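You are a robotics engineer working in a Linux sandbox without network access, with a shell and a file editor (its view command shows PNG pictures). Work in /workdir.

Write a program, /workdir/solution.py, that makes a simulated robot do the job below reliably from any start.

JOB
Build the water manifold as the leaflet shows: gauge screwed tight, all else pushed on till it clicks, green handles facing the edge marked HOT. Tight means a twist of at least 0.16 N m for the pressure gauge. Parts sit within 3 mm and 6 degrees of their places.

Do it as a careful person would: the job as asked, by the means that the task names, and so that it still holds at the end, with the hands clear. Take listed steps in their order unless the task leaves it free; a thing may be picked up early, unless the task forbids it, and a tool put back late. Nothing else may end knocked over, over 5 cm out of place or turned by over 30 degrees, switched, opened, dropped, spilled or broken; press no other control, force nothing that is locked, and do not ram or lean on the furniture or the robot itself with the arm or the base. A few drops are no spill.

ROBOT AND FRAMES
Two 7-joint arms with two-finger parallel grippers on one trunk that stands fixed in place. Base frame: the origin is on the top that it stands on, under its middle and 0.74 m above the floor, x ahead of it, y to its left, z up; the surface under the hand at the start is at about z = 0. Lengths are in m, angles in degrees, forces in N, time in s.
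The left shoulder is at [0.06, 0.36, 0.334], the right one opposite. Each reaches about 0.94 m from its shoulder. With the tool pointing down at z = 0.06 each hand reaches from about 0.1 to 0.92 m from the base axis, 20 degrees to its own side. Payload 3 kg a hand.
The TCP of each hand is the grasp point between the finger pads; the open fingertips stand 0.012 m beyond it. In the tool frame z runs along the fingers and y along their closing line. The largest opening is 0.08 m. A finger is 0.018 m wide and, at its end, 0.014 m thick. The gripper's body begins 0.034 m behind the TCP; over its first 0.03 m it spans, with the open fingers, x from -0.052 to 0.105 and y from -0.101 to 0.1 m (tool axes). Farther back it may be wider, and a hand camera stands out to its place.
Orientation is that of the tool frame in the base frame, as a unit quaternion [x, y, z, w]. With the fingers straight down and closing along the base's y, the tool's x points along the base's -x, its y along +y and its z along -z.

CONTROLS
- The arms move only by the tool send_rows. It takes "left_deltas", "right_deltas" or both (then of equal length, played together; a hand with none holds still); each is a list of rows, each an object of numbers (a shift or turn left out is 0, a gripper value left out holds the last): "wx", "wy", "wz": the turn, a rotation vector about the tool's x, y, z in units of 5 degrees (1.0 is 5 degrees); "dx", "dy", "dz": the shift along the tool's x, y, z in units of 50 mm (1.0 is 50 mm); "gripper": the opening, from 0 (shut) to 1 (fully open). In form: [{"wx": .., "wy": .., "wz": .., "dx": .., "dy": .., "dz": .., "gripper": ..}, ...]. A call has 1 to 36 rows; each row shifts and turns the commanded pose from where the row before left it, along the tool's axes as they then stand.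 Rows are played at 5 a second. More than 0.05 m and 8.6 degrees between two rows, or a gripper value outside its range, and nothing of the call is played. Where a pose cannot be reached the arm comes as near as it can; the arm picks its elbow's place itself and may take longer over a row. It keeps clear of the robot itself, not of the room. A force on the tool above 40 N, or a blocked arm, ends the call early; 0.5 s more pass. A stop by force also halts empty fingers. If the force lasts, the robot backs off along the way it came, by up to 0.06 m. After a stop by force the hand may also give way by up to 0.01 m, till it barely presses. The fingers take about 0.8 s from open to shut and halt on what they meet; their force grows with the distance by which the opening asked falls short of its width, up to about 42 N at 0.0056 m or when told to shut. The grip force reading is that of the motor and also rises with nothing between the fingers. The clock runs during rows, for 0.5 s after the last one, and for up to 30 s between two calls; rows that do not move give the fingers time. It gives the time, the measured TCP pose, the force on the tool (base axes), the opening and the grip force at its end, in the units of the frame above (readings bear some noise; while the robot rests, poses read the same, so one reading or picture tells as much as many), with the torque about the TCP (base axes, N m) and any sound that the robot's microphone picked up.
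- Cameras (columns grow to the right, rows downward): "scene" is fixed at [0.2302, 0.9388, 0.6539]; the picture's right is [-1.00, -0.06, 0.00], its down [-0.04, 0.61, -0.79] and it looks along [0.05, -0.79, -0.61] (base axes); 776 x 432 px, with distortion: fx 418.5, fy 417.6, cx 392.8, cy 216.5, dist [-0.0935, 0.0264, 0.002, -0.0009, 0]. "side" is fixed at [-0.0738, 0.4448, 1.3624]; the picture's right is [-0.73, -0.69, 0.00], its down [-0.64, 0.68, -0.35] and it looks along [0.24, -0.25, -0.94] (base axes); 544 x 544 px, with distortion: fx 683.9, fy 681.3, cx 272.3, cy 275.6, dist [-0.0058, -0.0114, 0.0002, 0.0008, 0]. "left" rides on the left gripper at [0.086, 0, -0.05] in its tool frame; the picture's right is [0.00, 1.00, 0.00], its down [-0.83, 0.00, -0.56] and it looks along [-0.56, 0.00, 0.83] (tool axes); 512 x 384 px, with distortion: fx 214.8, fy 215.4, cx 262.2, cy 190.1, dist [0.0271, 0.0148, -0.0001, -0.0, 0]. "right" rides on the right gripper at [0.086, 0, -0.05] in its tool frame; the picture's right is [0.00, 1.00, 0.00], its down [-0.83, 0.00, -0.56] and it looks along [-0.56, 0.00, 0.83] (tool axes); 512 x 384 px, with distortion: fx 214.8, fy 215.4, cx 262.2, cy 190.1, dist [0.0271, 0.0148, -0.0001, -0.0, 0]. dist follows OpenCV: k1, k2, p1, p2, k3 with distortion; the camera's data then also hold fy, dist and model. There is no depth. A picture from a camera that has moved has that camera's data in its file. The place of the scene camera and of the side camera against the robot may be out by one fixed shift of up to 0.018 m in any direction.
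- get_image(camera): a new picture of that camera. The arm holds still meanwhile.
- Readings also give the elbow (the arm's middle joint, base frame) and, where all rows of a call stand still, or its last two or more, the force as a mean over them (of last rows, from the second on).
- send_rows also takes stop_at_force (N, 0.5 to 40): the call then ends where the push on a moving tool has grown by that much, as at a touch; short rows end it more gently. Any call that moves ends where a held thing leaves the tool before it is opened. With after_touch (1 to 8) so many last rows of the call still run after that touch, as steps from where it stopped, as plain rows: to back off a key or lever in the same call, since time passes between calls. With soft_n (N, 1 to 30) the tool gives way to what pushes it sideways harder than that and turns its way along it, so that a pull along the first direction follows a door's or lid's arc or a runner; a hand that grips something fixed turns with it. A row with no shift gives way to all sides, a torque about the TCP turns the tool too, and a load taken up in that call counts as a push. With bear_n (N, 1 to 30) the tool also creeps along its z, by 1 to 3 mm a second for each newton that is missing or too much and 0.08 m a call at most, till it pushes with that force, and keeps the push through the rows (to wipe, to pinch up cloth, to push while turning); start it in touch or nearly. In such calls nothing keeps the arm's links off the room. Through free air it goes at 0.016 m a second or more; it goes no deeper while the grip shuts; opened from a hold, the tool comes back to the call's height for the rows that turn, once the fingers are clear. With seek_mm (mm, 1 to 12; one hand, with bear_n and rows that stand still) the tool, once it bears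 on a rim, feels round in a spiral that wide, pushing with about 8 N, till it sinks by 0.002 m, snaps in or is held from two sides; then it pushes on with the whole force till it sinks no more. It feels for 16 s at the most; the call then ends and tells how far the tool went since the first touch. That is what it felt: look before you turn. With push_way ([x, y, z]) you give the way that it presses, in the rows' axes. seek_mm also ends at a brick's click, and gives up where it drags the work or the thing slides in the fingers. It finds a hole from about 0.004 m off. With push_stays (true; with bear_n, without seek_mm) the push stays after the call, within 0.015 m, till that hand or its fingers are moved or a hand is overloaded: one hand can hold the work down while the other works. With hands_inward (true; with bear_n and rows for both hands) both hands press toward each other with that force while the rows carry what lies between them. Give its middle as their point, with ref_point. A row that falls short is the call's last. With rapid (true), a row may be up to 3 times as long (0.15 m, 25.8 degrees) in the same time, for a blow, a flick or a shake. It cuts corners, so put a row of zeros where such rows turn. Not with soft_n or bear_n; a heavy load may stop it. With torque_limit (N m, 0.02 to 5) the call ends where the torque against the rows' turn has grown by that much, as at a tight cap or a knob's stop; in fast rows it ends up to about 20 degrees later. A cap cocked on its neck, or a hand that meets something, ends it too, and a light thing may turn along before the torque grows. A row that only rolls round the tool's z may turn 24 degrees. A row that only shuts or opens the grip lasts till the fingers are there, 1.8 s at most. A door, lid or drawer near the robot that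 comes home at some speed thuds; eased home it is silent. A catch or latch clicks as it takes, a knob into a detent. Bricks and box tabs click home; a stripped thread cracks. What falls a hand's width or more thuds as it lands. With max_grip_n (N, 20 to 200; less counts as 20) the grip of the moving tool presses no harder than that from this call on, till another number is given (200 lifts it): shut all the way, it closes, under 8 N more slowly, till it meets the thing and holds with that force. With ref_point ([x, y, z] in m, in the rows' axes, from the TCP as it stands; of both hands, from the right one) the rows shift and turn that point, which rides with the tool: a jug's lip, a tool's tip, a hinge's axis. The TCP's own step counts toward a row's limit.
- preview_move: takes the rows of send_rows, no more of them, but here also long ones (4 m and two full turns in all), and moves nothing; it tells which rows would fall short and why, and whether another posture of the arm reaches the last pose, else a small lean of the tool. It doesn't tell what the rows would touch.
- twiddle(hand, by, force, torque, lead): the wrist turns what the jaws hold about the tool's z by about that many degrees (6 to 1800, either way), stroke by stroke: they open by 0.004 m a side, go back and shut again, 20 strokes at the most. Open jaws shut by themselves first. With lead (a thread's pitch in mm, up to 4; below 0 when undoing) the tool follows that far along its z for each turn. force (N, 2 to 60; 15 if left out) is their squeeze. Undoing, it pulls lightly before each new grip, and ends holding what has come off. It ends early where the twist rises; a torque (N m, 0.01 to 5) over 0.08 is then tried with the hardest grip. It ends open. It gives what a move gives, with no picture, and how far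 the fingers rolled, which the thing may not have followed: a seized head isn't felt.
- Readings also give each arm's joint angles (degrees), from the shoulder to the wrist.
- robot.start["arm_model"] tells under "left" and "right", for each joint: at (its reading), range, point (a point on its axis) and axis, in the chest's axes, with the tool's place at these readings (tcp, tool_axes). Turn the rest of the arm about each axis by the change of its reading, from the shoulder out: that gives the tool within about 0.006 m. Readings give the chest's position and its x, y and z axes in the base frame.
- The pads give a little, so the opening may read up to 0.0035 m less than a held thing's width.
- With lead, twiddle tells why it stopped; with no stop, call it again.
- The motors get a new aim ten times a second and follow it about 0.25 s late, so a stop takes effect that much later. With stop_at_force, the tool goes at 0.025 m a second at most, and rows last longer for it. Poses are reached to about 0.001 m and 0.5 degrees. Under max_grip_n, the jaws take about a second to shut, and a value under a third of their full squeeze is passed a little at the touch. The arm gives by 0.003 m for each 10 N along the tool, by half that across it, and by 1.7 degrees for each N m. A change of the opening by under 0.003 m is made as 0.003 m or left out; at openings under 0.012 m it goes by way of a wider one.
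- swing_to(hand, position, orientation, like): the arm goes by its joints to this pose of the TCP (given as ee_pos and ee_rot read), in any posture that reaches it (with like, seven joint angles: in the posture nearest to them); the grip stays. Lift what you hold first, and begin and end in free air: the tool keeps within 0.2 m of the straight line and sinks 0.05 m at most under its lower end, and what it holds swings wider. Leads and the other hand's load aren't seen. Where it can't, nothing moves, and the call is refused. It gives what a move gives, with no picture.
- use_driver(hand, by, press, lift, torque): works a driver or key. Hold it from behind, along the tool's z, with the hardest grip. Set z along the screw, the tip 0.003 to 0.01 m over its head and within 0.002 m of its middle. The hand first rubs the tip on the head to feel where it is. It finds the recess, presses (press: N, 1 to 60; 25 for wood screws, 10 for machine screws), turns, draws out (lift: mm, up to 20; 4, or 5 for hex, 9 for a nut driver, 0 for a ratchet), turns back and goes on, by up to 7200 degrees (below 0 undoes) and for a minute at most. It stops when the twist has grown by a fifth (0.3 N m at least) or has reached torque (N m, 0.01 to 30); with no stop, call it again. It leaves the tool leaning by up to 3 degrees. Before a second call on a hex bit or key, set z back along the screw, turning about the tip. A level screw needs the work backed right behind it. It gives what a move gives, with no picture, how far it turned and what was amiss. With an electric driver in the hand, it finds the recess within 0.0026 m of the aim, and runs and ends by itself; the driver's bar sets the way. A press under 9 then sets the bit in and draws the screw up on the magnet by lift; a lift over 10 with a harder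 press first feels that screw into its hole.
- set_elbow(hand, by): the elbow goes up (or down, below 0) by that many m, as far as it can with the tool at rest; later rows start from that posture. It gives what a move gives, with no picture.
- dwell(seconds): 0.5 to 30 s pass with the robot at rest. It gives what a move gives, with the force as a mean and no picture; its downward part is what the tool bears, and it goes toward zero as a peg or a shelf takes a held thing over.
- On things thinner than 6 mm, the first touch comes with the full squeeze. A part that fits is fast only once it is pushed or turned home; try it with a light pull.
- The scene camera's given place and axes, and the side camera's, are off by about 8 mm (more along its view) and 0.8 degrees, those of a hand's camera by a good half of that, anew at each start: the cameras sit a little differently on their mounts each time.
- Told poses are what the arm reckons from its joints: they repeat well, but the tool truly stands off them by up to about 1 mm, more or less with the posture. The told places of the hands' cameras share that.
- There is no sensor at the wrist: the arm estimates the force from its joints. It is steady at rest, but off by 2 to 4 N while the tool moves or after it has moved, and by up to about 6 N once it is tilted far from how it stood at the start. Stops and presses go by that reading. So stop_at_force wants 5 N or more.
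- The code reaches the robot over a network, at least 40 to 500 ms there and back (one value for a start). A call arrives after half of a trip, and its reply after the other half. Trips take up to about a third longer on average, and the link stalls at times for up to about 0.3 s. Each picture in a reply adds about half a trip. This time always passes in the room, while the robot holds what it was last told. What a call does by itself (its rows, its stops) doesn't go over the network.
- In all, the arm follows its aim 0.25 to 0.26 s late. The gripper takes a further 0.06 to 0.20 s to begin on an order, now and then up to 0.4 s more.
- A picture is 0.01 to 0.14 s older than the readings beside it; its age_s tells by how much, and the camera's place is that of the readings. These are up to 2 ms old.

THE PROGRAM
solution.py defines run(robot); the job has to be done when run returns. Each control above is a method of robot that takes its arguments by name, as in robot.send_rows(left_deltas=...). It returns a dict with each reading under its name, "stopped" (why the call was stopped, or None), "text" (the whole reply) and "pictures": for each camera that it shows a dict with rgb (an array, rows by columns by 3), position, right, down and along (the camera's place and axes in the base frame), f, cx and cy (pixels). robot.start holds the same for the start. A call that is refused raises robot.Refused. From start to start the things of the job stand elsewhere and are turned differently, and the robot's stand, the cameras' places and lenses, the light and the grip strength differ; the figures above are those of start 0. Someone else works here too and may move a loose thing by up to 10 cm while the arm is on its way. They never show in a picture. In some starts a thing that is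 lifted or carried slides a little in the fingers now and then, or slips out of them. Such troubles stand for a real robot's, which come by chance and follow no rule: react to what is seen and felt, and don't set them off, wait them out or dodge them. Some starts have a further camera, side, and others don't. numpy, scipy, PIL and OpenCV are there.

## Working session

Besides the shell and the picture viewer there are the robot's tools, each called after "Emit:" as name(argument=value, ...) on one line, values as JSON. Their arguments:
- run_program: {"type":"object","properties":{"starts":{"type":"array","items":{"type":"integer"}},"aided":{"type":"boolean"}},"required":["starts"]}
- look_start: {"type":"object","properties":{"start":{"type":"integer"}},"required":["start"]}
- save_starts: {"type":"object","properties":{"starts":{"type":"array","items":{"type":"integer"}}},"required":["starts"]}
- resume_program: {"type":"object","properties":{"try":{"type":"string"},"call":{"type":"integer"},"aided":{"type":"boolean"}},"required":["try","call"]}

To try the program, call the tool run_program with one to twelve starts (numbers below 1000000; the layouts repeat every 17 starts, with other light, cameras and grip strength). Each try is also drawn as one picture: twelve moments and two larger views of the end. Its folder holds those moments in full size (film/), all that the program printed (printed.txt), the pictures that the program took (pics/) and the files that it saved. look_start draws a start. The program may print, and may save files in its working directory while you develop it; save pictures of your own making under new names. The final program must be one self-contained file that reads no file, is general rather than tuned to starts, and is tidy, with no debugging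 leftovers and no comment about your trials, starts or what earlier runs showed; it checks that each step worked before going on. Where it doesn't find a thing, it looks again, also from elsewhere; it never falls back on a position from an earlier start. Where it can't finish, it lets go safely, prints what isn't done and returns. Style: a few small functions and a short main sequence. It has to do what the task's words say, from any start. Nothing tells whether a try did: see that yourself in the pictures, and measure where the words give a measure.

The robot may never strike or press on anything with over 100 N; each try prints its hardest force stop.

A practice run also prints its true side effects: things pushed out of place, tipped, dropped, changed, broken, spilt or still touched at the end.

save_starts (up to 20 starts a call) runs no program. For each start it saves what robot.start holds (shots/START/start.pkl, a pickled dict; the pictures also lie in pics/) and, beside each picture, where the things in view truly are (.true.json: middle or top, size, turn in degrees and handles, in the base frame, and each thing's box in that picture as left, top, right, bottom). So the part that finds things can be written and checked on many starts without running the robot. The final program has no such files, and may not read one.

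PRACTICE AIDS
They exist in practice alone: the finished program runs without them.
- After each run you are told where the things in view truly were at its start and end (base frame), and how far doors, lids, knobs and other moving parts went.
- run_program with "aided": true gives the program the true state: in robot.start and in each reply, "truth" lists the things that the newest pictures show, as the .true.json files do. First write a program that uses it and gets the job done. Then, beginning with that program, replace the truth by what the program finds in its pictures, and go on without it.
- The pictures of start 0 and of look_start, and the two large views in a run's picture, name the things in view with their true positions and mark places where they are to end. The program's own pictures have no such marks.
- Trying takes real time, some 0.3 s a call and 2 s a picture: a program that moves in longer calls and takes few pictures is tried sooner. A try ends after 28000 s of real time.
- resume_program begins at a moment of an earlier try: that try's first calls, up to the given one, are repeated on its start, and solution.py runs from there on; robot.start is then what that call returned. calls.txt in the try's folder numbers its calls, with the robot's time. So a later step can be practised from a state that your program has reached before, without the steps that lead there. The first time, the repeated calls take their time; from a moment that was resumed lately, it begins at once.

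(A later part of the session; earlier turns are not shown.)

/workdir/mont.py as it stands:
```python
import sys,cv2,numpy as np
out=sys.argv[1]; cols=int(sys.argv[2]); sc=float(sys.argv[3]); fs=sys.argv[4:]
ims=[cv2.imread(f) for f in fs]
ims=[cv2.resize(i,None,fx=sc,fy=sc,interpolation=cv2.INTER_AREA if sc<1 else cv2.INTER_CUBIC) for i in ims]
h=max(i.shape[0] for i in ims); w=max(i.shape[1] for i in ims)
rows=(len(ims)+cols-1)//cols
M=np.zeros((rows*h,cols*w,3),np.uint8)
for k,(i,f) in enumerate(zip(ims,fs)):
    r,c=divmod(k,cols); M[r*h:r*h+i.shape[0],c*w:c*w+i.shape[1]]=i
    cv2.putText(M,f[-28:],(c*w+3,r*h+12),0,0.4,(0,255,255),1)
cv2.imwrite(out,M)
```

View /workdir/v/a.png

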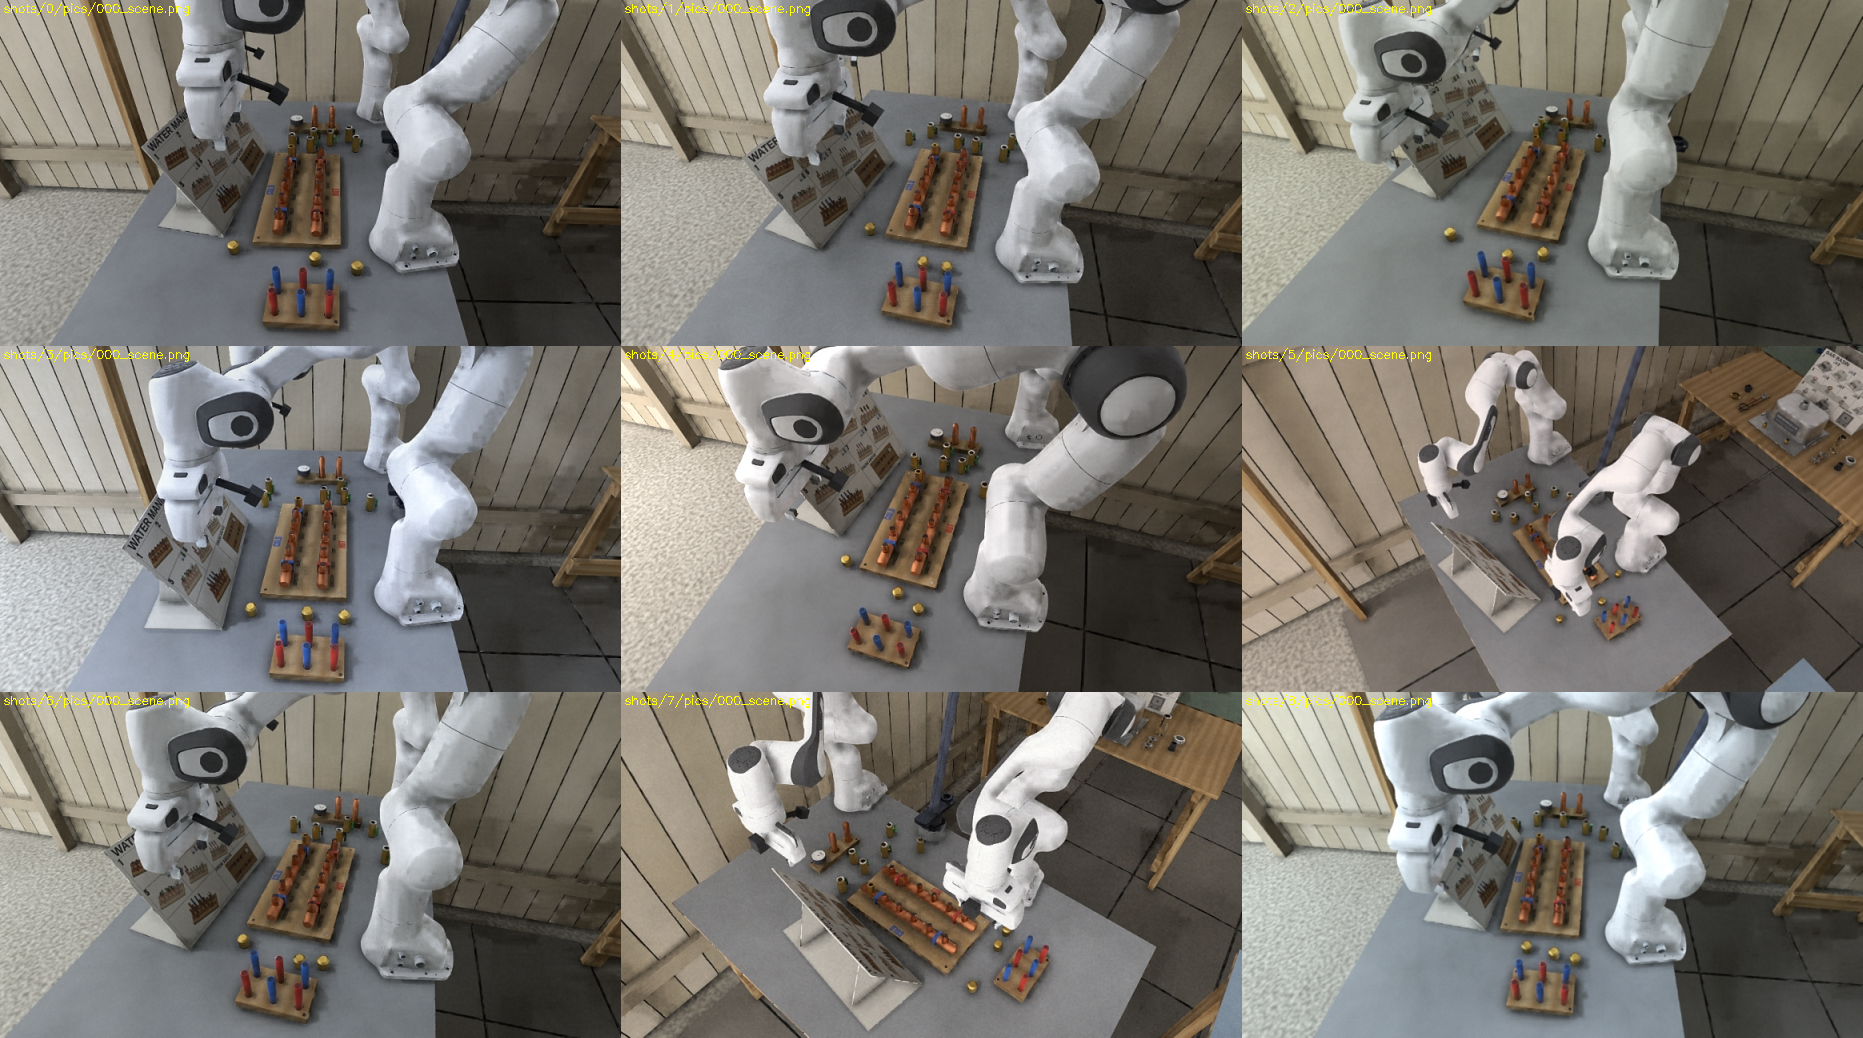

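View /workdir/v/b.png

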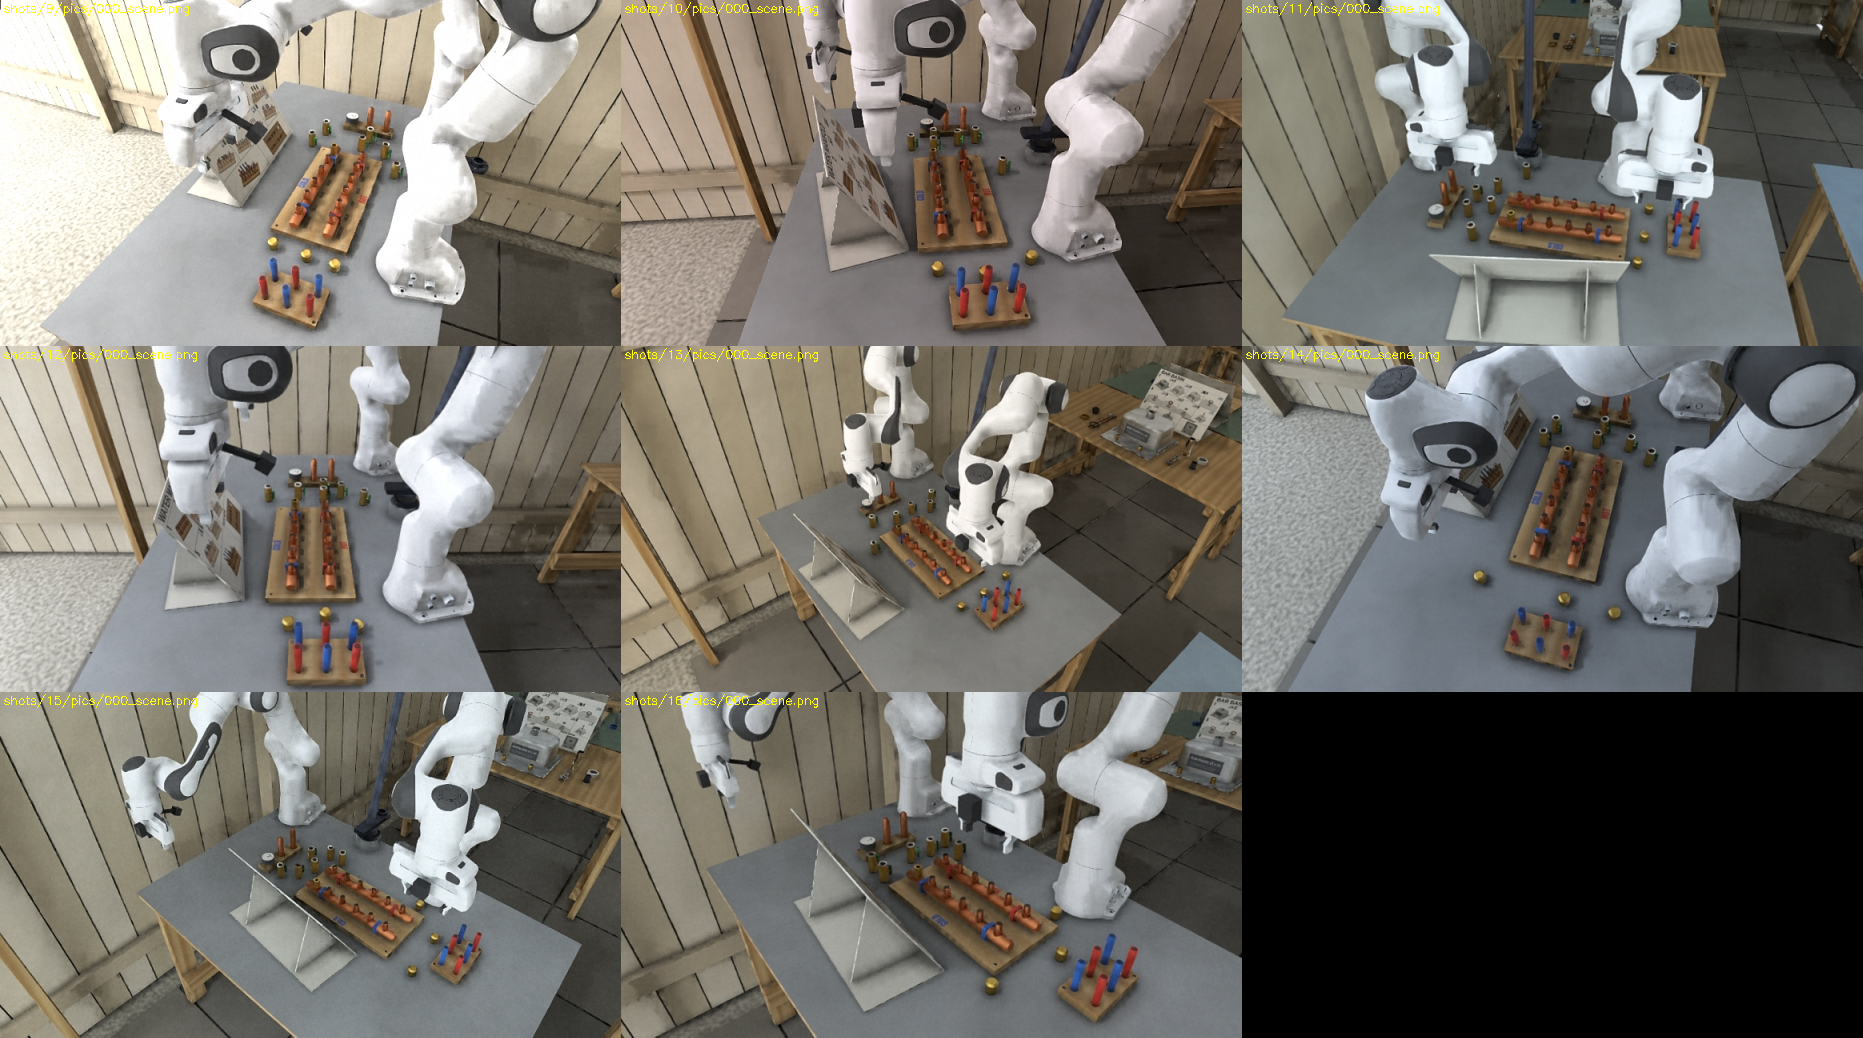

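```bash
cd /workdir; cat > dump.py <<'E'
import json,glob,pickle,sys
import numpy as np
for s in range(17):
    seen={}
    for f in sorted(glob.glob(f'shots/{s}/pics/*.true.json')):
        d=json.load(open(f))
        for t in d['things']:
            seen[(t['name'],tuple(t['centre']))]=t
    print(s,'V',[(int(k[1][0]*1000),int(k[1][1]*1000),int(t['yaw'])) for k,t in sorted(seen.items()) if 'valve' in k[0]],'E',[(int(k[1][0]*1000),int(k[1][1]*1000)) for k,t in sorted(seen.items()) if 'end' in k[0]], hash(tuple(k for k in sorted(seen) if 'stub' in k[0] or 'arr' in k[0]))%1000)
    st=pickle.load(open(f'shots/{s}/start.pkl','rb'))
    p=st['pictures']
    print('    ',[(c,p[c]['rgb'].shape[:2],round(p[c]['f'])) for c in p], st['left_ee_rot'],st['right_ee_rot'])
print(p['left'].keys())
E
python3 dump.py; python3 mont.py v/a.png 4 0.9 shots/{1,2,3,4,5,6,7,8,9,10,11,12}/pics/000_right.png
```

```text
0 V [(144, -61, -78), (167, -128, -65), (234, -92, -103), (294, -106, -69), (302, -47, -84), (368, -67, -73)] E [(167, 455), (266, 434)] 488
     [('scene', (432, 776), 418), ('right', (384, 512), 215), ('left', (384, 512), 215), ('side', (544, 544), 684)] [-0.002, 1.0, -0.002, 0.0] [0.0, 1.0, 0.0, 0.0]
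1 V [(105, -109, -62), (132, -27, -58), (231, -53, -95), (297, -62, -70), (408, -115, -72), (477, -54, -62)] E [(244, 461), (303, 458)] 488
     [('scene', (432, 776), 416), ('right', (384, 512), 215), ('left', (384, 512), 215), ('side', (544, 544), 501)] [0.0, 1.0, 0.0, 0.0] [0.0, 1.0, 0.0, 0.0]
2 V [(88, 75, -95), (161, -44, -71), (292, -49, -71), (298, -120, -89), (383, -114, -99), (385, -59, -91)] E [(230, 439), (310, 465)] 488
     [('scene', (432, 776), 416), ('right', (384, 512), 215), ('left', (384, 512), 215), ('side', (544, 544), 503)] [0.0, 1.0, 0.0, -0.001] [0.0, 1.0, 0.0, 0.0]
3 V [(120, -17, -90), (208, -47, -125), (222, -116, -102), (280, -53, -90), (483, -95, -128), (485, -20, -54)] E [(209, 446), (299, 441)] 488
     [('scene', (432, 776), 427), ('right', (384, 512), 215), ('left', (384, 512), 215), ('side', (544, 544), 484)] [0.001, 1.0, 0.001, 0.0] [0.0, 1.0, 0.0, 0.0]
4 V [(145, 18, -81), (216, -117, -88), (239, -70, -103), (303, -63, -68), (310, -133, -86), (403, -50, -77)] E [(230, 459), (295, 431)] 488
     [('scene', (432, 776), 419), ('right', (384, 512), 215), ('left', (384, 512), 215), ('side', (544, 544), 486)] [0.0, 1.0, -0.001, 0.0] [0.0, 1.0, 0.0, 0.0]
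5 V [(113, -26, -91), (152, -94, -103), (269, -131, -95), (272, -63, -81), (383, -62, -102), (444, -121, -94)] E [(166, 399), (295, 461)] 488
     [('scene', (432, 776), 541), ('right', (384, 512), 215), ('left', (384, 512), 215), ('side', (544, 544), 430)] [0.0, 1.0, -0.001, 0.0] [0.0, 1.0, 0.0, 0.0]
6 V [(99, 22, -129), (156, -124, -117), (248, -135, -100), (262, -48, -77), (347, -63, -70), (437, -86, -69)] E [(207, 459), (261, 468)] 488
     [('scene', (432, 776), 421), ('right', (384, 512), 215), ('left', (384, 512), 215), ('side', (544, 544), 486)] [0.0, 1.0, 0.0, 0.0] [0.0, 1.0, 0.0, 0.0]
7 V [(96, 25, -71), (109, -105, -117), (193, -52, -121), (282, -120, -68), (291, -58, -77), (392, -58, -89)] E [(201, 446), (260, 455)] 488
     [('scene', (432, 776), 541), ('right', (384, 512), 215), ('left', (384, 512), 215), ('side', (544, 544), 485)] [-0.001, 1.0, -0.001, -0.001] [-0.001, 1.0, -0.001, 0.0]
8 V [(91, 36, -101), (136, -58, -55), (199, -82, -88), (289, -123, -71), (390, -116, -66), (470, -70, -88)] E [(212, 462), (267, 451)] 488
     [('scene', (432, 776), 395), ('right', (384, 512), 215), ('left', (384, 512), 215), ('side', (544, 544), 727)] [0.0, 1.0, 0.0, -0.001] [0.0, 1.0, 0.0, 0.001]
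9 V [(148, 34, -92), (203, -53, -116), (276, -126, -100), (289, -66, -79), (442, -109, -114), (464, -21, -125)] E [(222, 437), (298, 436)] 488
     [('scene', (432, 776), 424), ('right', (384, 512), 215), ('left', (384, 512), 215), ('side', (544, 544), 476)] [0.0, 1.0, 0.0, 0.0] [-0.001, 1.0, 0.0, 0.0]
10 V [(144, 79, -97), (198, -117, -119), (263, -103, -126), (346, -127, -72), (349, -63, -103), (425, -90, -112)] E [(160, 440), (277, 476)] 488
     [('scene', (432, 776), 455), ('right', (384, 512), 215), ('left', (384, 512), 215), ('side', (544, 544), 521)] [0.001, 1.0, 0.0, 0.0] [0.002, 1.0, 0.0, 0.0]
11 V [(92, 20, -95), (187, -53, -96), (242, -108, -116), (286, -44, -88), (316, -115, -73), (411, -66, -56)] E [(193, 449), (422, 427)] 488
     [('scene', (432, 776), 541), ('right', (384, 512), 215), ('left', (384, 512), 215), ('side', (544, 544), 514)] [0.0, 1.0, 0.0, -0.001] [0.0, 1.0, 0.0, 0.0]
12 V [(126, -51, -126), (200, -96, -104), (263, -123, -119), (263, -67, -96), (351, -92, -83), (455, -75, -122)] E [(211, 472), (281, 437)] 488
     [('scene', (432, 776), 434), ('right', (384, 512), 215), ('left', (384, 512), 215), ('side', (544, 544), 468)] [0.0, 1.0, 0.0, 0.0] [0.001, 1.0, 0.0, 0.0]
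13 V [(93, -85, -89), (144, -25, -121), (217, -66, -116), (306, -55, -69), (399, -96, -99), (477, 44, -105)] E [(160, 459), (284, 469)] 488
     [('scene', (432, 776), 541), ('right', (384, 512), 215), ('left', (384, 512), 215), ('side', (544, 544), 475)] [0.0, 1.0, 0.0, 0.0] [0.0, 1.0, 0.0, 0.0]
14 V [(126, -35, -72), (191, -73, -99), (282, -125, -105), (291, -62, -83), (429, -86, -122), (450, -28, -63)] E [(145, 455), (265, 451)] 488
     [('scene', (432, 776), 473), ('right', (384, 512), 215), ('left', (384, 512), 215), ('side', (544, 544), 506)] [-0.001, 1.0, 0.0, 0.001] [0.001, 1.0, 0.002, 0.0]
15 V [(164, 2, -85), (172, -52, -79), (223, -103, -98), (265, -49, -78), (326, -72, -95), (369, -122, -102)] E [(170, 349), (416, 477)] 488
     [('scene', (432, 776), 541), ('right', (384, 512), 215), ('left', (384, 512), 215), ('side', (544, 544), 546)] [0.001, 1.0, 0.001, -0.001] [0.0, 1.0, 0.0, 0.0]
16 V [(149, -87, -96), (166, -6, -98), (218, -74, -109), (286, -83, -114), (401, -118, -73), (404, -54, -94)] E [(169, 353), (275, 450)] 488
     [('scene', (432, 776), 535), ('right', (384, 512), 215), ('left', (384, 512), 215), ('side', (544, 544), 612)] [0.0, 1.0, 0.0, 0.0] [0.0, 1.0, 0.0, 0.0]
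dict_keys(['position', 'right', 'down', 'along', 'f', 'cx', 'cy', 'fy', 'dist', 'model', 'age_s', 'rgb'])
```

View /workdir/v/a.png

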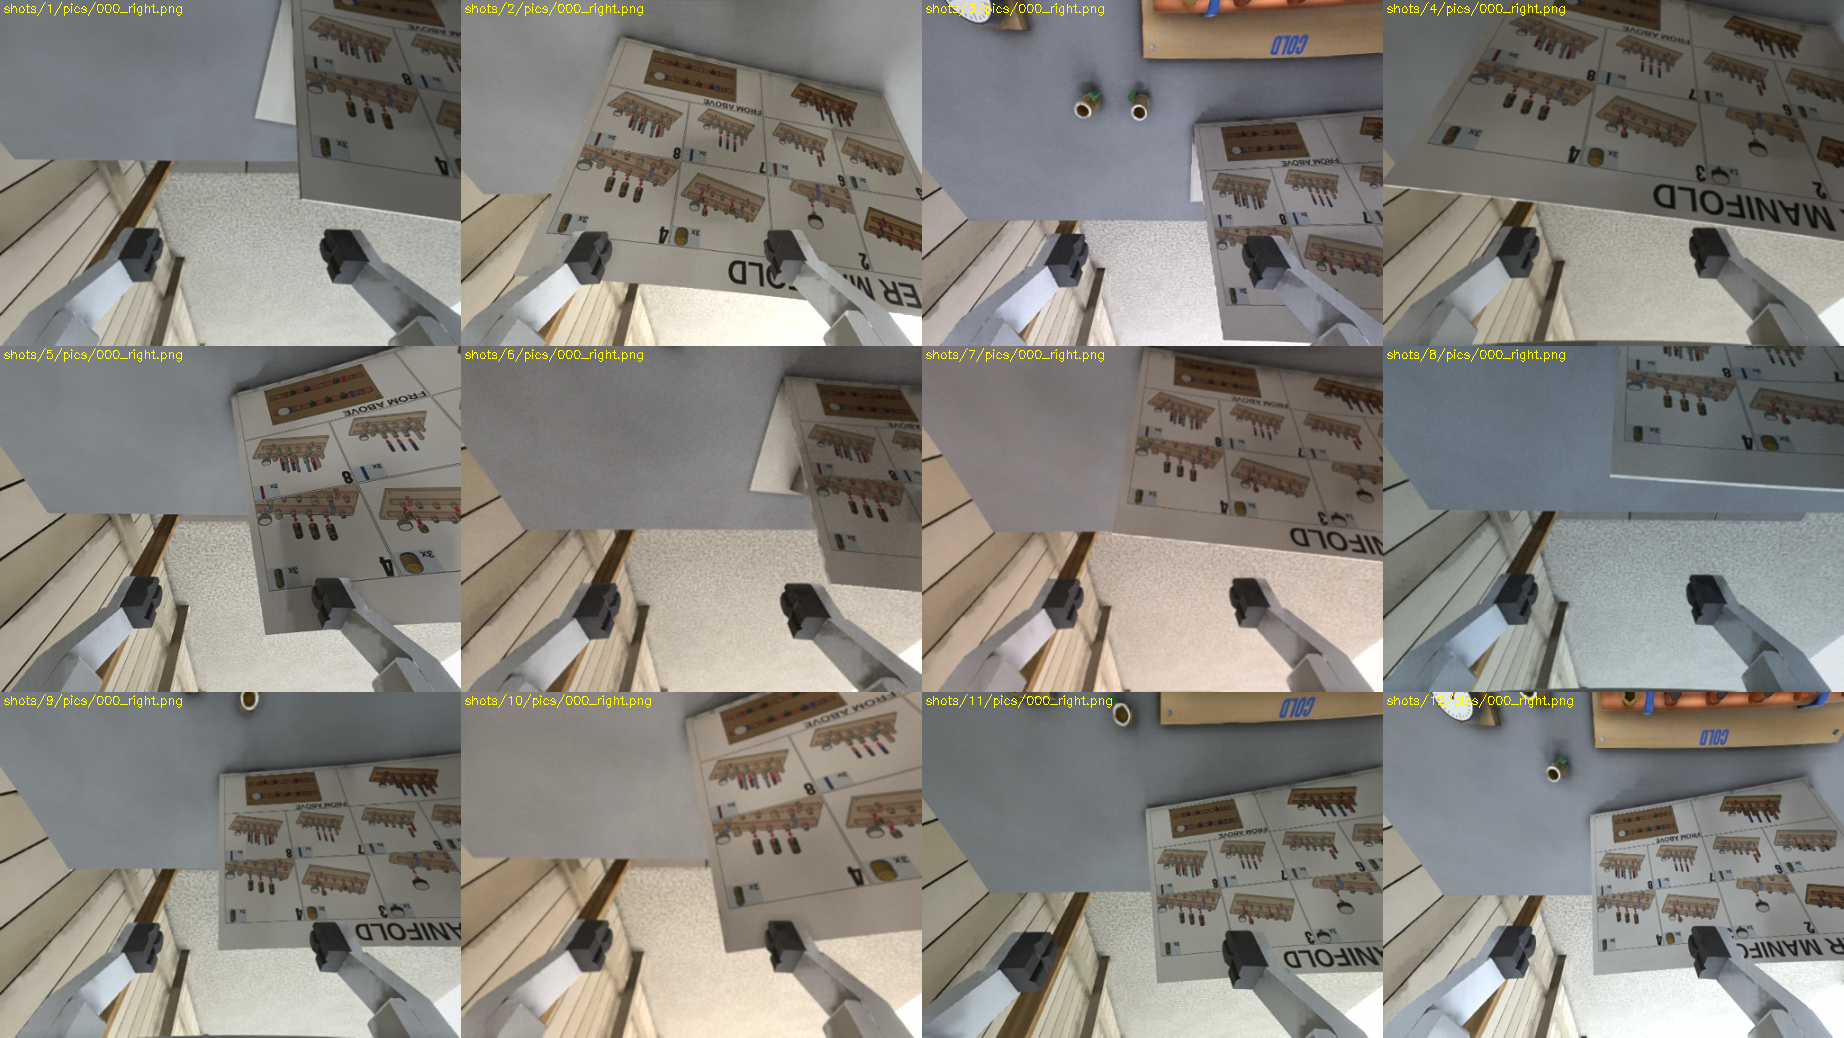

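```bash
cd /workdir; cat > geo.py <<'E'
import numpy as np, cv2, pickle, json
def K(p): return np.array([[p['f'],0,p['cx']],[0,p.get('fy',p['f']),p['cy']],[0,0,1.]])
def Rm(p): return np.array([p['right'],p['down'],p['along']],float)
def ray(p,uv):
    uv=np.asarray(uv,float).reshape(-1,1,2)
    n=cv2.undistortPoints(uv,K(p),np.array(p.get('dist',[0]*5),float)).reshape(-1,2)
    d=np.c_[n,np.ones(len(n))]@Rm(p)
    return d/np.linalg.norm(d,axis=1,keepdims=True)
def onz(p,uv,z):
    d=ray(p,uv); o=np.array(p['position'])
    return o+d*((z-o[2])/d[:,2:3])
def proj(p,X):
    X=(np.asarray(X,float).reshape(-1,3)-np.array(p['position']))@Rm(p).T
    return cv2.projectPoints(X,np.zeros(3),np.zeros(3),K(p),np.array(p.get('dist',[0]*5),float))[0].reshape(-1,2)
def tri(obs):
    A=np.zeros((3,3));b=np.zeros(3)
    for p,uv in obs:
        d=ray(p,uv)[0];M=np.eye(3)-np.outer(d,d);A+=M;b+=M@np.array(p['position'])
    return np.linalg.solve(A,b)
def load(f):
    p=json.load(open(f[:-4]+'.json')); p['rgb']=cv2.imread(f)[:,:,::-1].copy(); return p
E
python3 -c "
from geo import *
P=pickle.load(open('shots/0/start.pkl','rb'))['pictures']
print(onz(P['left'],[229,148],0.005), onz(P['right'],[279,27],0.005))
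print(tri([(P['left'],[200,320]),(P['scene'],[177,186])]))
print(onz(P['scene'],[277,296],0.005))
print(onz(P['left'],[[236,106],[249,133],[308,64]],0.015))
print(onz(P['scene'],[[316,302],[426,306],[343,190],[427,190]],0.015))
"
```

```text
[[0.50877896 0.37049939 0.005     ]] [[ 0.45638362 -0.0502191   0.005     ]]
[0.65181608 0.35507246 0.26306777]
[[0.50446558 0.37828382 0.005     ]]
[[0.42446575 0.3916616  0.015     ]
 [0.47359944 0.41334322 0.015     ]
 [0.3603953  0.51245409 0.015     ]]
[[ 0.41779142  0.3968083   0.015     ]
 [ 0.19956608  0.39280938  0.015     ]
 [ 0.42691347 -0.00266761  0.015     ]
 [ 0.1973367  -0.01722327  0.015     ]]
```

```bash
cd /workdir; cat > plib.py <<'E'
import numpy as np, cv2, pickle, time
from scipy.spatial.transform import Rotation as Rot
DOWN=np.diag([-1.,1,-1])
def ori(yaw=0,pitch=0):
    return Rot.from_euler('z',yaw,degrees=True).as_matrix()@Rot.from_euler('y',-pitch,degrees=True).as_matrix()@DOWN
CAM=np.array([0.086,0,-0.05])
class Arm:
    def __init__(s,robot,hand):
        s.r=robot;s.h=hand;s.take(robot.start)
    def take(s,o):
        s.o=o;s.p=np.array(o[s.h+'_ee_pos']);s.R=Rot.from_quat(o[s.h+'_ee_rot']).as_matrix()
        s.F=np.array(o[s.h+'_force']);s.w=o[s.h+'_width'];return o
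    def rows(s,way,step=0.045,turn=8,grip=None):
        p,R=s.p,s.R;out=[]
        for q,Q in way:
            q=np.array(q,float);Q=R if Q is None else Q
            rv=Rot.from_matrix(R.T@Q).as_rotvec()
            n=int(max(1,np.ceil(np.linalg.norm(q-p)/step),np.ceil(np.degrees(np.linalg.norm(rv))/turn)))
            d=(q-p)/n;dR=Rot.from_rotvec(rv/n).as_matrix();w=np.degrees(rv/n)/5
            for i in range(n):
                l=R.T@d/0.05
                r=dict(dx=l[0],dy=l[1],dz=l[2],wx=w[0],wy=w[1],wz=w[2]);r={k:float(v) for k,v in r.items()}
                if grip is not None:r['gripper']=grip
                out.append(r);R=R@dR
            p=q
        return out
    def send(s,rows,**k):
        for i in range(0,len(rows),36):
            o=s.take(s.r.send_rows(**{s.h+'_deltas':rows[i:i+36]},**k))
            if o['stopped']:print('STOP',o['stopped']);break
        return o
    def go(s,*way,step=0.045,grip=None,still=0,**k):
        o=s.send(s.rows(way,step,grip=grip)+[{'dx':0.0}]*still,**k)
        q=np.array(way[-1][0]);Q=way[-1][1]
        print(s.h,'t',o['time_s'],'to',q.round(4),'err',((s.p-q)*1000).round(1),None if Q is None else np.degrees(Rot.from_matrix(s.R@Q.T).as_rotvec()).round(2),'F',s.F,'w',s.w,'j',o[s.h+'_joint angles'])
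        return o
    def pic(s,cam=None):
        o=s.r.get_image(camera=cam or s.h);s.take(o);return o['pictures'][cam or s.h]
E
cat > p1.py <<'E'
def run(robot):
    L=Arm(robot,'left');Rr=Arm(robot,'right')
    Rr.go(([0.5,-0.35,0.33],DOWN))
    print(Rr.o['text'],list(Rr.o.keys()),list(Rr.o['pictures']))
    a=np.array([0.509,0.37,0.005]);u=np.array([-0.124,-0.992,0]);b=np.array([0.992,-0.124,0]);up=0.5*b+np.array([0,0,0.866]);n=-0.866*b+np.array([0,0,0.5])
    R=ori(-7.1,22)
    L.go(([0.36,0.36,0.38],R))
    for v in (0.24,0.16,0.085):
        for t in ((0.07,0.16,0.26,0.35) if v!=0.16 else (0.35,0.26,0.16,0.07)):
            c=a+u*t+up*v+n*0.135
            L.go((c-R@CAM,R),still=2);L.pic()
    L.go(([0.36,0.3,0.25],R))
    for y in (0.34,0.2,0.06):
        L.go(([0.33,y,0.16],ori(0,-20)),still=2);L.pic()
E
cat plib.py p1.py > solution.py
```

```text
(no output)
```

Emit:
run_program(starts=[0])

```text
start 0: the program crashed; ended at 7 s after 4 calls; force stops 0; side effects: none; picture: runs/002_start0/film.png
truly, at the start (base frame, m): copper hammer arrestor middle [0.235, -0.195, 0.053], turned -98.0 degrees; green-handled valve middle [0.144, -0.061, 0.03], turned -78.0 degrees; red pipe stub middle [0.23, 0.58, 0.05], turned -90.0 degrees; brass end stop middle [0.167, 0.455, 0.015], turned -112.0 degrees; green-handled valve middle [0.167, -0.128, 0.03], turned -65.0 degrees; red pipe stub middle [0.285, 0.53, 0.05], turned -90.0 degrees; green-handled valve middle [0.234, -0.092, 0.03], turned -103.0 degrees; red pipe stub middle [0.34, 0.58, 0.05], turned -90.0 degrees; brass end stop middle [0.266, 0.434, 0.015], turned -106.0 degrees; copper hammer arrestor middle [0.3, -0.195, 0.053], turned -98.0 degrees; green-handled valve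 middle [0.294, -0.106, 0.03], turned -69.0 degrees; blue pipe stub middle [0.23, 0.53, 0.05], turned -90.0 degrees; green-handled valve middle [0.302, -0.047, 0.03], turned -84.0 degrees; blue pipe stub middle [0.285, 0.58, 0.05], turned -90.0 degrees; green-handled valve middle [0.368, -0.067, 0.03], turned -73.0 degrees; blue pipe stub middle [0.34, 0.53, 0.05], turned -90.0 degrees
truly, at the end (base frame, m): copper hammer arrestor middle [0.235, -0.195, 0.053], turned -98.0 degrees; green-handled valve middle [0.144, -0.061, 0.03], turned -78.0 degrees; red pipe stub middle [0.23, 0.58, 0.05], turned -90.0 degrees; brass end stop middle [0.167, 0.455, 0.015], turned -112.0 degrees; green-handled valve middle [0.167, -0.128, 0.03], turned -65.0 degrees; red pipe stub middle [0.285, 0.53, 0.05], turned -90.0 degrees; green-handled valve middle [0.234, -0.092, 0.03], turned -103.0 degrees; red pipe stub middle [0.34, 0.58, 0.05], turned -90.0 degrees; brass end stop middle [0.266, 0.434, 0.015], turned -106.0 degrees; copper hammer arrestor middle [0.3, -0.195, 0.053], turned -98.0 degrees; green-handled valve middle [0.294, -0.106, 0.03], turned -69.0 degrees; blue pipe stub middle [0.23, 0.53, 0.05], turned -90.0 degrees; green-handled valve middle [0.302, -0.047, 0.03], turned -84.0 degrees; blue pipe stub middle [0.285, 0.58, 0.05], turned -90.0 degrees; green-handled valve middle [0.368, -0.067, 0.03], turned -73.0 degrees; blue pipe stub middle [0.34, 0.53, 0.05], turned -90.0 degrees
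right t 2.8 to [ 0.5  -0.35  0.33] err [ 0.6  1.  -0.4] [0. 0. 0.] F [ 2.1 -0.2 -0.7] w 0.0799 j [11.6, -18.4, -9.6, 138.6, -3.6, 59.7, 4.3]
time_s: 2.8
left_ee_pos: [0.4167, 0.4392, 0.3693]
left_ee_rot: [-0.002, 1.0, -0.002, 0.0]
left_force: [-0.7, -1.9, -0.9]
left_wrist_torque: [0.09, 0.08, 0.05]
left_width: 0.0799
left_grip_force: 0.0
left_joint angles: [-10.4, -34.3, -1.9, 146.0, -1.0, 68.3, -11.5]
left_elbow: [-0.0488, 0.3429, 0.6418]
right_ee_pos: [0.5006, -0.349, 0.3296]
right_ee_rot: [0.0, 1.0, 0.0, 0.0]
right_force: [2.1, -0.2, -0.7]
right_wrist_torque: [-0.01, 0.17, 0.05]
right_width: 0.0799
right_grip_force: 0.1
right_joint angles: [11.6, -18.4, -9.6, 138.6, -3.6, 59.7, 4.3]
right_elbow: [0.0411, -0.378, 0.6601]
right joints allow a turn about the tool's z of: [120.0, -260.0]
chest position: [0.0001, 0.0001, 0.334]
chest axes: [[1.0, 0.0, 0.0], [0.0, 1.0, 0.0], [0.0, 0.0, 1.0]] ['stopped', 'text', 'time_s', 'left_ee_pos', 'left_ee_rot', 'left_force', 'left_wrist_torque', 'left_width', 'left_grip_force', 'left_joint angles', 'left_elbow', 'right_ee_pos', 'right_ee_rot', 'right_force', 'right_wrist_torque', 'right_width', 'right_grip_force', 'right_joint angles', 'right_elbow', "right joints allow a turn about the tool's z of", 'chest position', 'chest axes', 'pictures'] []
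left t 4.2 to [0.36 0.36 0.38] err [ 0.1  0.4 -0.4] [0.32 0.04 0.04] F [-1.2 -0.1 -0.3] w 0.0799 j [-3.0, -64.8, 1.3, 167.5, 5.3, 55.7, -11.5]
left t 6.7 to [0.6011 0.288  0.2662] err [ 0.  -0.9  1.1] [-0.19 -0.29  0.17] F [-2.   1.6 -0.6] w 0.0799 j [-3.4, -2.9, 11.2, 140.6, 0.9, 20.0, 0.1]
Traceback (most recent call last):
  File "solution.py", line 49, in run
    L.go((c-R@CAM,R),still=2);L.pic()
                              ~~~~~^^
  File "solution.py", line 38, in pic
    o=s.r.get_image(camera=cam or s.h);s.take(o);return o['pictures'][cam or s.h]
                                       ~~~~~~^^^
  File "solution.py", line 11, in take
    s.o=o;s.p=np.array(o[s.h+'_ee_pos']);s.R=Rot.from_quat(o[s.h+'_ee_rot']).as_matrix()
                       ~^^^^^^^^^^^^^^^
KeyError: 'left_ee_pos'
```

Emit:
run_program(starts=[0], aided=true)

```text
start 0: the program ran to its end; ended at 40 s after 33 calls; force stops 0; side effects: none; picture: runs/003_start0/film.png
truly, at the start (base frame, m): copper hammer arrestor middle [0.235, -0.195, 0.053], turned -98.0 degrees; green-handled valve middle [0.144, -0.061, 0.03], turned -78.0 degrees; red pipe stub middle [0.23, 0.58, 0.05], turned -90.0 degrees; brass end stop middle [0.167, 0.455, 0.015], turned -112.0 degrees; green-handled valve middle [0.167, -0.128, 0.03], turned -65.0 degrees; red pipe stub middle [0.285, 0.53, 0.05], turned -90.0 degrees; green-handled valve middle [0.234, -0.092, 0.03], turned -103.0 degrees; red pipe stub middle [0.34, 0.58, 0.05], turned -90.0 degrees; brass end stop middle [0.266, 0.434, 0.015], turned -106.0 degrees; copper hammer arrestor middle [0.3, -0.195, 0.053], turned -98.0 degrees; green-handled valve middle [0.294, -0.106, 0.03], turned -69.0 degrees; blue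 pipe stub middle [0.23, 0.53, 0.05], turned -90.0 degrees; green-handled valve middle [0.302, -0.047, 0.03], turned -84.0 degrees; blue pipe stub middle [0.285, 0.58, 0.05], turned -90.0 degrees; green-handled valve middle [0.368, -0.067, 0.03], turned -73.0 degrees; blue pipe stub middle [0.34, 0.53, 0.05], turned -90.0 degrees
truly, at the end (base frame, m): copper hammer arrestor middle [0.235, -0.195, 0.053], turned -98.0 degrees; green-handled valve middle [0.144, -0.061, 0.03], turned -78.0 degrees; red pipe stub middle [0.23, 0.58, 0.05], turned -90.0 degrees; brass end stop middle [0.167, 0.455, 0.015], turned -112.0 degrees; green-handled valve middle [0.167, -0.128, 0.03], turned -65.0 degrees; red pipe stub middle [0.285, 0.53, 0.05], turned -90.0 degrees; green-handled valve middle [0.234, -0.092, 0.03], turned -103.0 degrees; red pipe stub middle [0.34, 0.58, 0.05], turned -90.0 degrees; brass end stop middle [0.266, 0.434, 0.015], turned -106.0 degrees; copper hammer arrestor middle [0.3, -0.195, 0.053], turned -98.0 degrees; green-handled valve middle [0.294, -0.106, 0.03], turned -69.0 degrees; blue pipe stub middle [0.23, 0.53, 0.05], turned -90.0 degrees; green-handled valve middle [0.302, -0.047, 0.03], turned -84.0 degrees; blue pipe stub middle [0.285, 0.58, 0.05], turned -90.0 degrees; green-handled valve middle [0.368, -0.067, 0.03], turned -73.0 degrees; blue pipe stub middle [0.34, 0.53, 0.05], turned -90.0 degrees

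left t 6.7 to [0.6011 0.288  0.2662] err [-0.4 -1.   1.1] [-0.19 -0.29  0.17] F [-0.1  1.4 -1.4] w 0.0799 j [-3.4, -3.0, 11.2, 140.6, 0.8, 20.1, 0.3]
left t 8.6 to [0.5899 0.1987 0.2662] err [-0.4  0.2  0. ] [-0.19  0.18 -0.3 ] F [-1.3 -0.7 -0.9] w 0.0799 j [0.2, -1.5, 16.7, 138.5, -8.0, 21.6, 16.5]
left t 10.7 to [0.5775 0.0995 0.2662] err [-0.3  0.1 -0.4] [ 0.    0.28 -0.03] F [-2.5  1.   1.3] w 0.0799 j [5.6, 3.0, 21.4, 132.3, -19.5, 25.6, 35.8]
left t 12.7 to [0.5664 0.0102 0.2662] err [ 0.9 -0.2 -0.9] [ 0.06 -0.2   0.1 ] F [-1.1  0.8 -1.1] w 0.0799 j [12.4, 9.6, 23.4, 123.5, -28.3, 30.8, 50.2]
left t 14.6 to [0.5267 0.0152 0.1969] err [-0.9 -0.   0.6] [ 0.06 -0.2   0.1 ] F [-1.1  0.5 -1.3] w 0.0799 j [15.7, 11.7, 20.1, 131.4, -40.1, 22.4, 63.1]
left t 16.7 to [0.5379 0.1045 0.1969] err [ 0.5 -0.1 -0. ] [-0.01  0.17 -0.03] F [-0.5  0.3  0. ] w 0.0799 j [8.0, 6.1, 18.1, 140.2, -33.8, 15.8, 49.7]
left t 18.8 to [0.5503 0.2037 0.1969] err [-0.2  0.5  0.2] [ 0.11  0.16 -0.01] F [-1.4  0.5 -0.1] w 0.0799 j [0.0, 1.9, 15.5, 147.2, -21.3, 10.0, 28.6]
left t 20.6 to [0.5614 0.293  0.1969] err [ 0.7 -0.5 -0.3] [ 0.09 -0.42 -0.12] F [-0.2  1.1  1.1] w 0.0799 j [-5.4, 0.8, 12.7, 150.0, -2.2, 6.9, 2.3]
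left t 22.5 to [0.5242 0.2976 0.132 ] err [-0.3 -0.1  0.5] [ 0.01  0.05 -0.14] F [ 0.8 -0.1  1.1] w 0.0799 j [6.8, 7.5, -3.2, 155.7, -18.7, -5.4, 15.5]
left t 24.4 to [0.5131 0.2083 0.132 ] err [ 0.1 -0.6  0.2] [-0.21  0.18  0.4 ] F [-1.6  0.3  0.4] w 0.0799 j [45.0, 9.5, -30.4, 153.0, -27.8, -3.3, 37.3]
left t 26.5 to [0.5007 0.1091 0.132 ] err [-0.5  0.6 -0.7] [-0.23  0.18 -0.07] F [-1.5 -0.5 -0.5] w 0.0799 j [61.1, 13.3, -33.6, 147.2, -27.2, 1.4, 49.5]
left t 28.6 to [0.4895 0.0199 0.132 ] err [-0.3 -0.7 -0.4] [ 0.21 -0.32 -0.1 ] F [-0.8 -0.1 -0.9] w 0.0799 j [68.9, 18.1, -30.9, 138.8, -24.4, 7.6, 57.1]
left t 33.6 to [0.36 0.3  0.25] err [  8.2 -15.7  -6. ] [-0.02 -0.06 -0.03] F [0.5 0.7 1.1] w 0.0799 j [143.1, 87.5, -112.7, 173.9, 81.3, 72.7, -40.6]
left t 34.8 to [0.33 0.34 0.16] err [ 28.3 -41.3  63.5] [ -1.9  -31.46  -5.44] F [-1.1 -0.2 -0.3] w 0.0799 j [136.4, 82.2, -112.8, 170.8, 74.3, 77.4, -41.9]
left t 37.1 to [0.33 0.2  0.16] err [-0.3 -0.5 -0.1] [-0.23  0.04  0.04] F [ 0.6 -3.8  1.4] w 0.0799 j [129.3, 57.6, -99.1, 153.5, 59.6, 84.0, -19.7]
left t 39.3 to [0.33 0.06 0.16] err [ 1.1  0.2 -0.5] [0.04 0.04 0.23] F [-1.9 -2.   1.4] w 0.0799 j [130.7, 57.4, -91.3, 139.2, 65.2, 86.7, -3.4]
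taken dict_keys(['stopped', 'text', 'taken', 'truth', 'pictures'])
```

```bash
cd /workdir; ls runs/003_start0/pics | head -20; python3 -c "
from geo import *
import glob
fs=sorted(glob.glob('runs/003_start0/pics/*left.png'));print(fs)
fs=[f for f in fs if '000' not in f[-13:]]
a=np.array([0.509,0.37,0.005]);u=np.array([-0.124,-0.992,0]);b=np.array([0.992,-0.124,0]);up=0.5*b+np.array([0,0,0.866])
out=[]
for k,f in enumerate(fs[:12]):
    p=load(f); v=(0.24,0.16,0.085)[k//4]; t=((0.07,0.16,0.26,0.35) if v!=0.16 else (0.35,0.26,0.16,0.07))[k%4]
    U,V=np.meshgrid(np.linspace(-0.07,0.07,630),np.linspace(0.06,-0.06,540))
    X=a+(t+U)[...,None]*u+(v-0.01+V)[...,None]*up
    m=proj(p,X).reshape(540,630,2).astype(np.float32)
    im=cv2.remap(p['rgb'],m[...,0],m[...,1],cv2.INTER_CUBIC)
    im=np.clip(im*(230/np.percentile(im,95)),0,255).astype(np.uint8)
    cv2.imwrite(f'v/l{k}.png',im[:,:,::-1])
"; python3 mont.py v/a.png 2 1 v/l{0,1,2,3}.png;python3 mont.py v/b.png 2 1 v/l{7,6,5,4}.png;python3 mont.py v/c.png 2 1 v/l{9,10}.png
```

```text
000_left.json
000_left.png
000_right.json
000_right.png
000_scene.json
000_scene.png
000_side.json
000_side.png
005_left.json
005_left.png
007_left.json
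007_left.png
009_left.json
009_left.png
012_left.json
012_left.png
014_left.json
014_left.png
016_left.json
016_left.png
['runs/003_start0/pics/000_left.png', 'runs/003_start0/pics/005_left.png', 'runs/003_start0/pics/007_left.png', 'runs/003_start0/pics/009_left.png', 'runs/003_start0/pics/012_left.png', 'runs/003_start0/pics/014_left.png', 'runs/003_start0/pics/016_left.png', 'runs/003_start0/pics/019_left.png', 'runs/003_start0/pics/021_left.png', 'runs/003_start0/pics/023_left.png', 'runs/003_start0/pics/026_left.png', 'runs/003_start0/pics/028_left.png', 'runs/003_start0/pics/030_left.png', 'runs/003_start0/pics/034_left.png', 'runs/003_start0/pics/036_left.png', 'runs/003_start0/pics/039_left.png']
```

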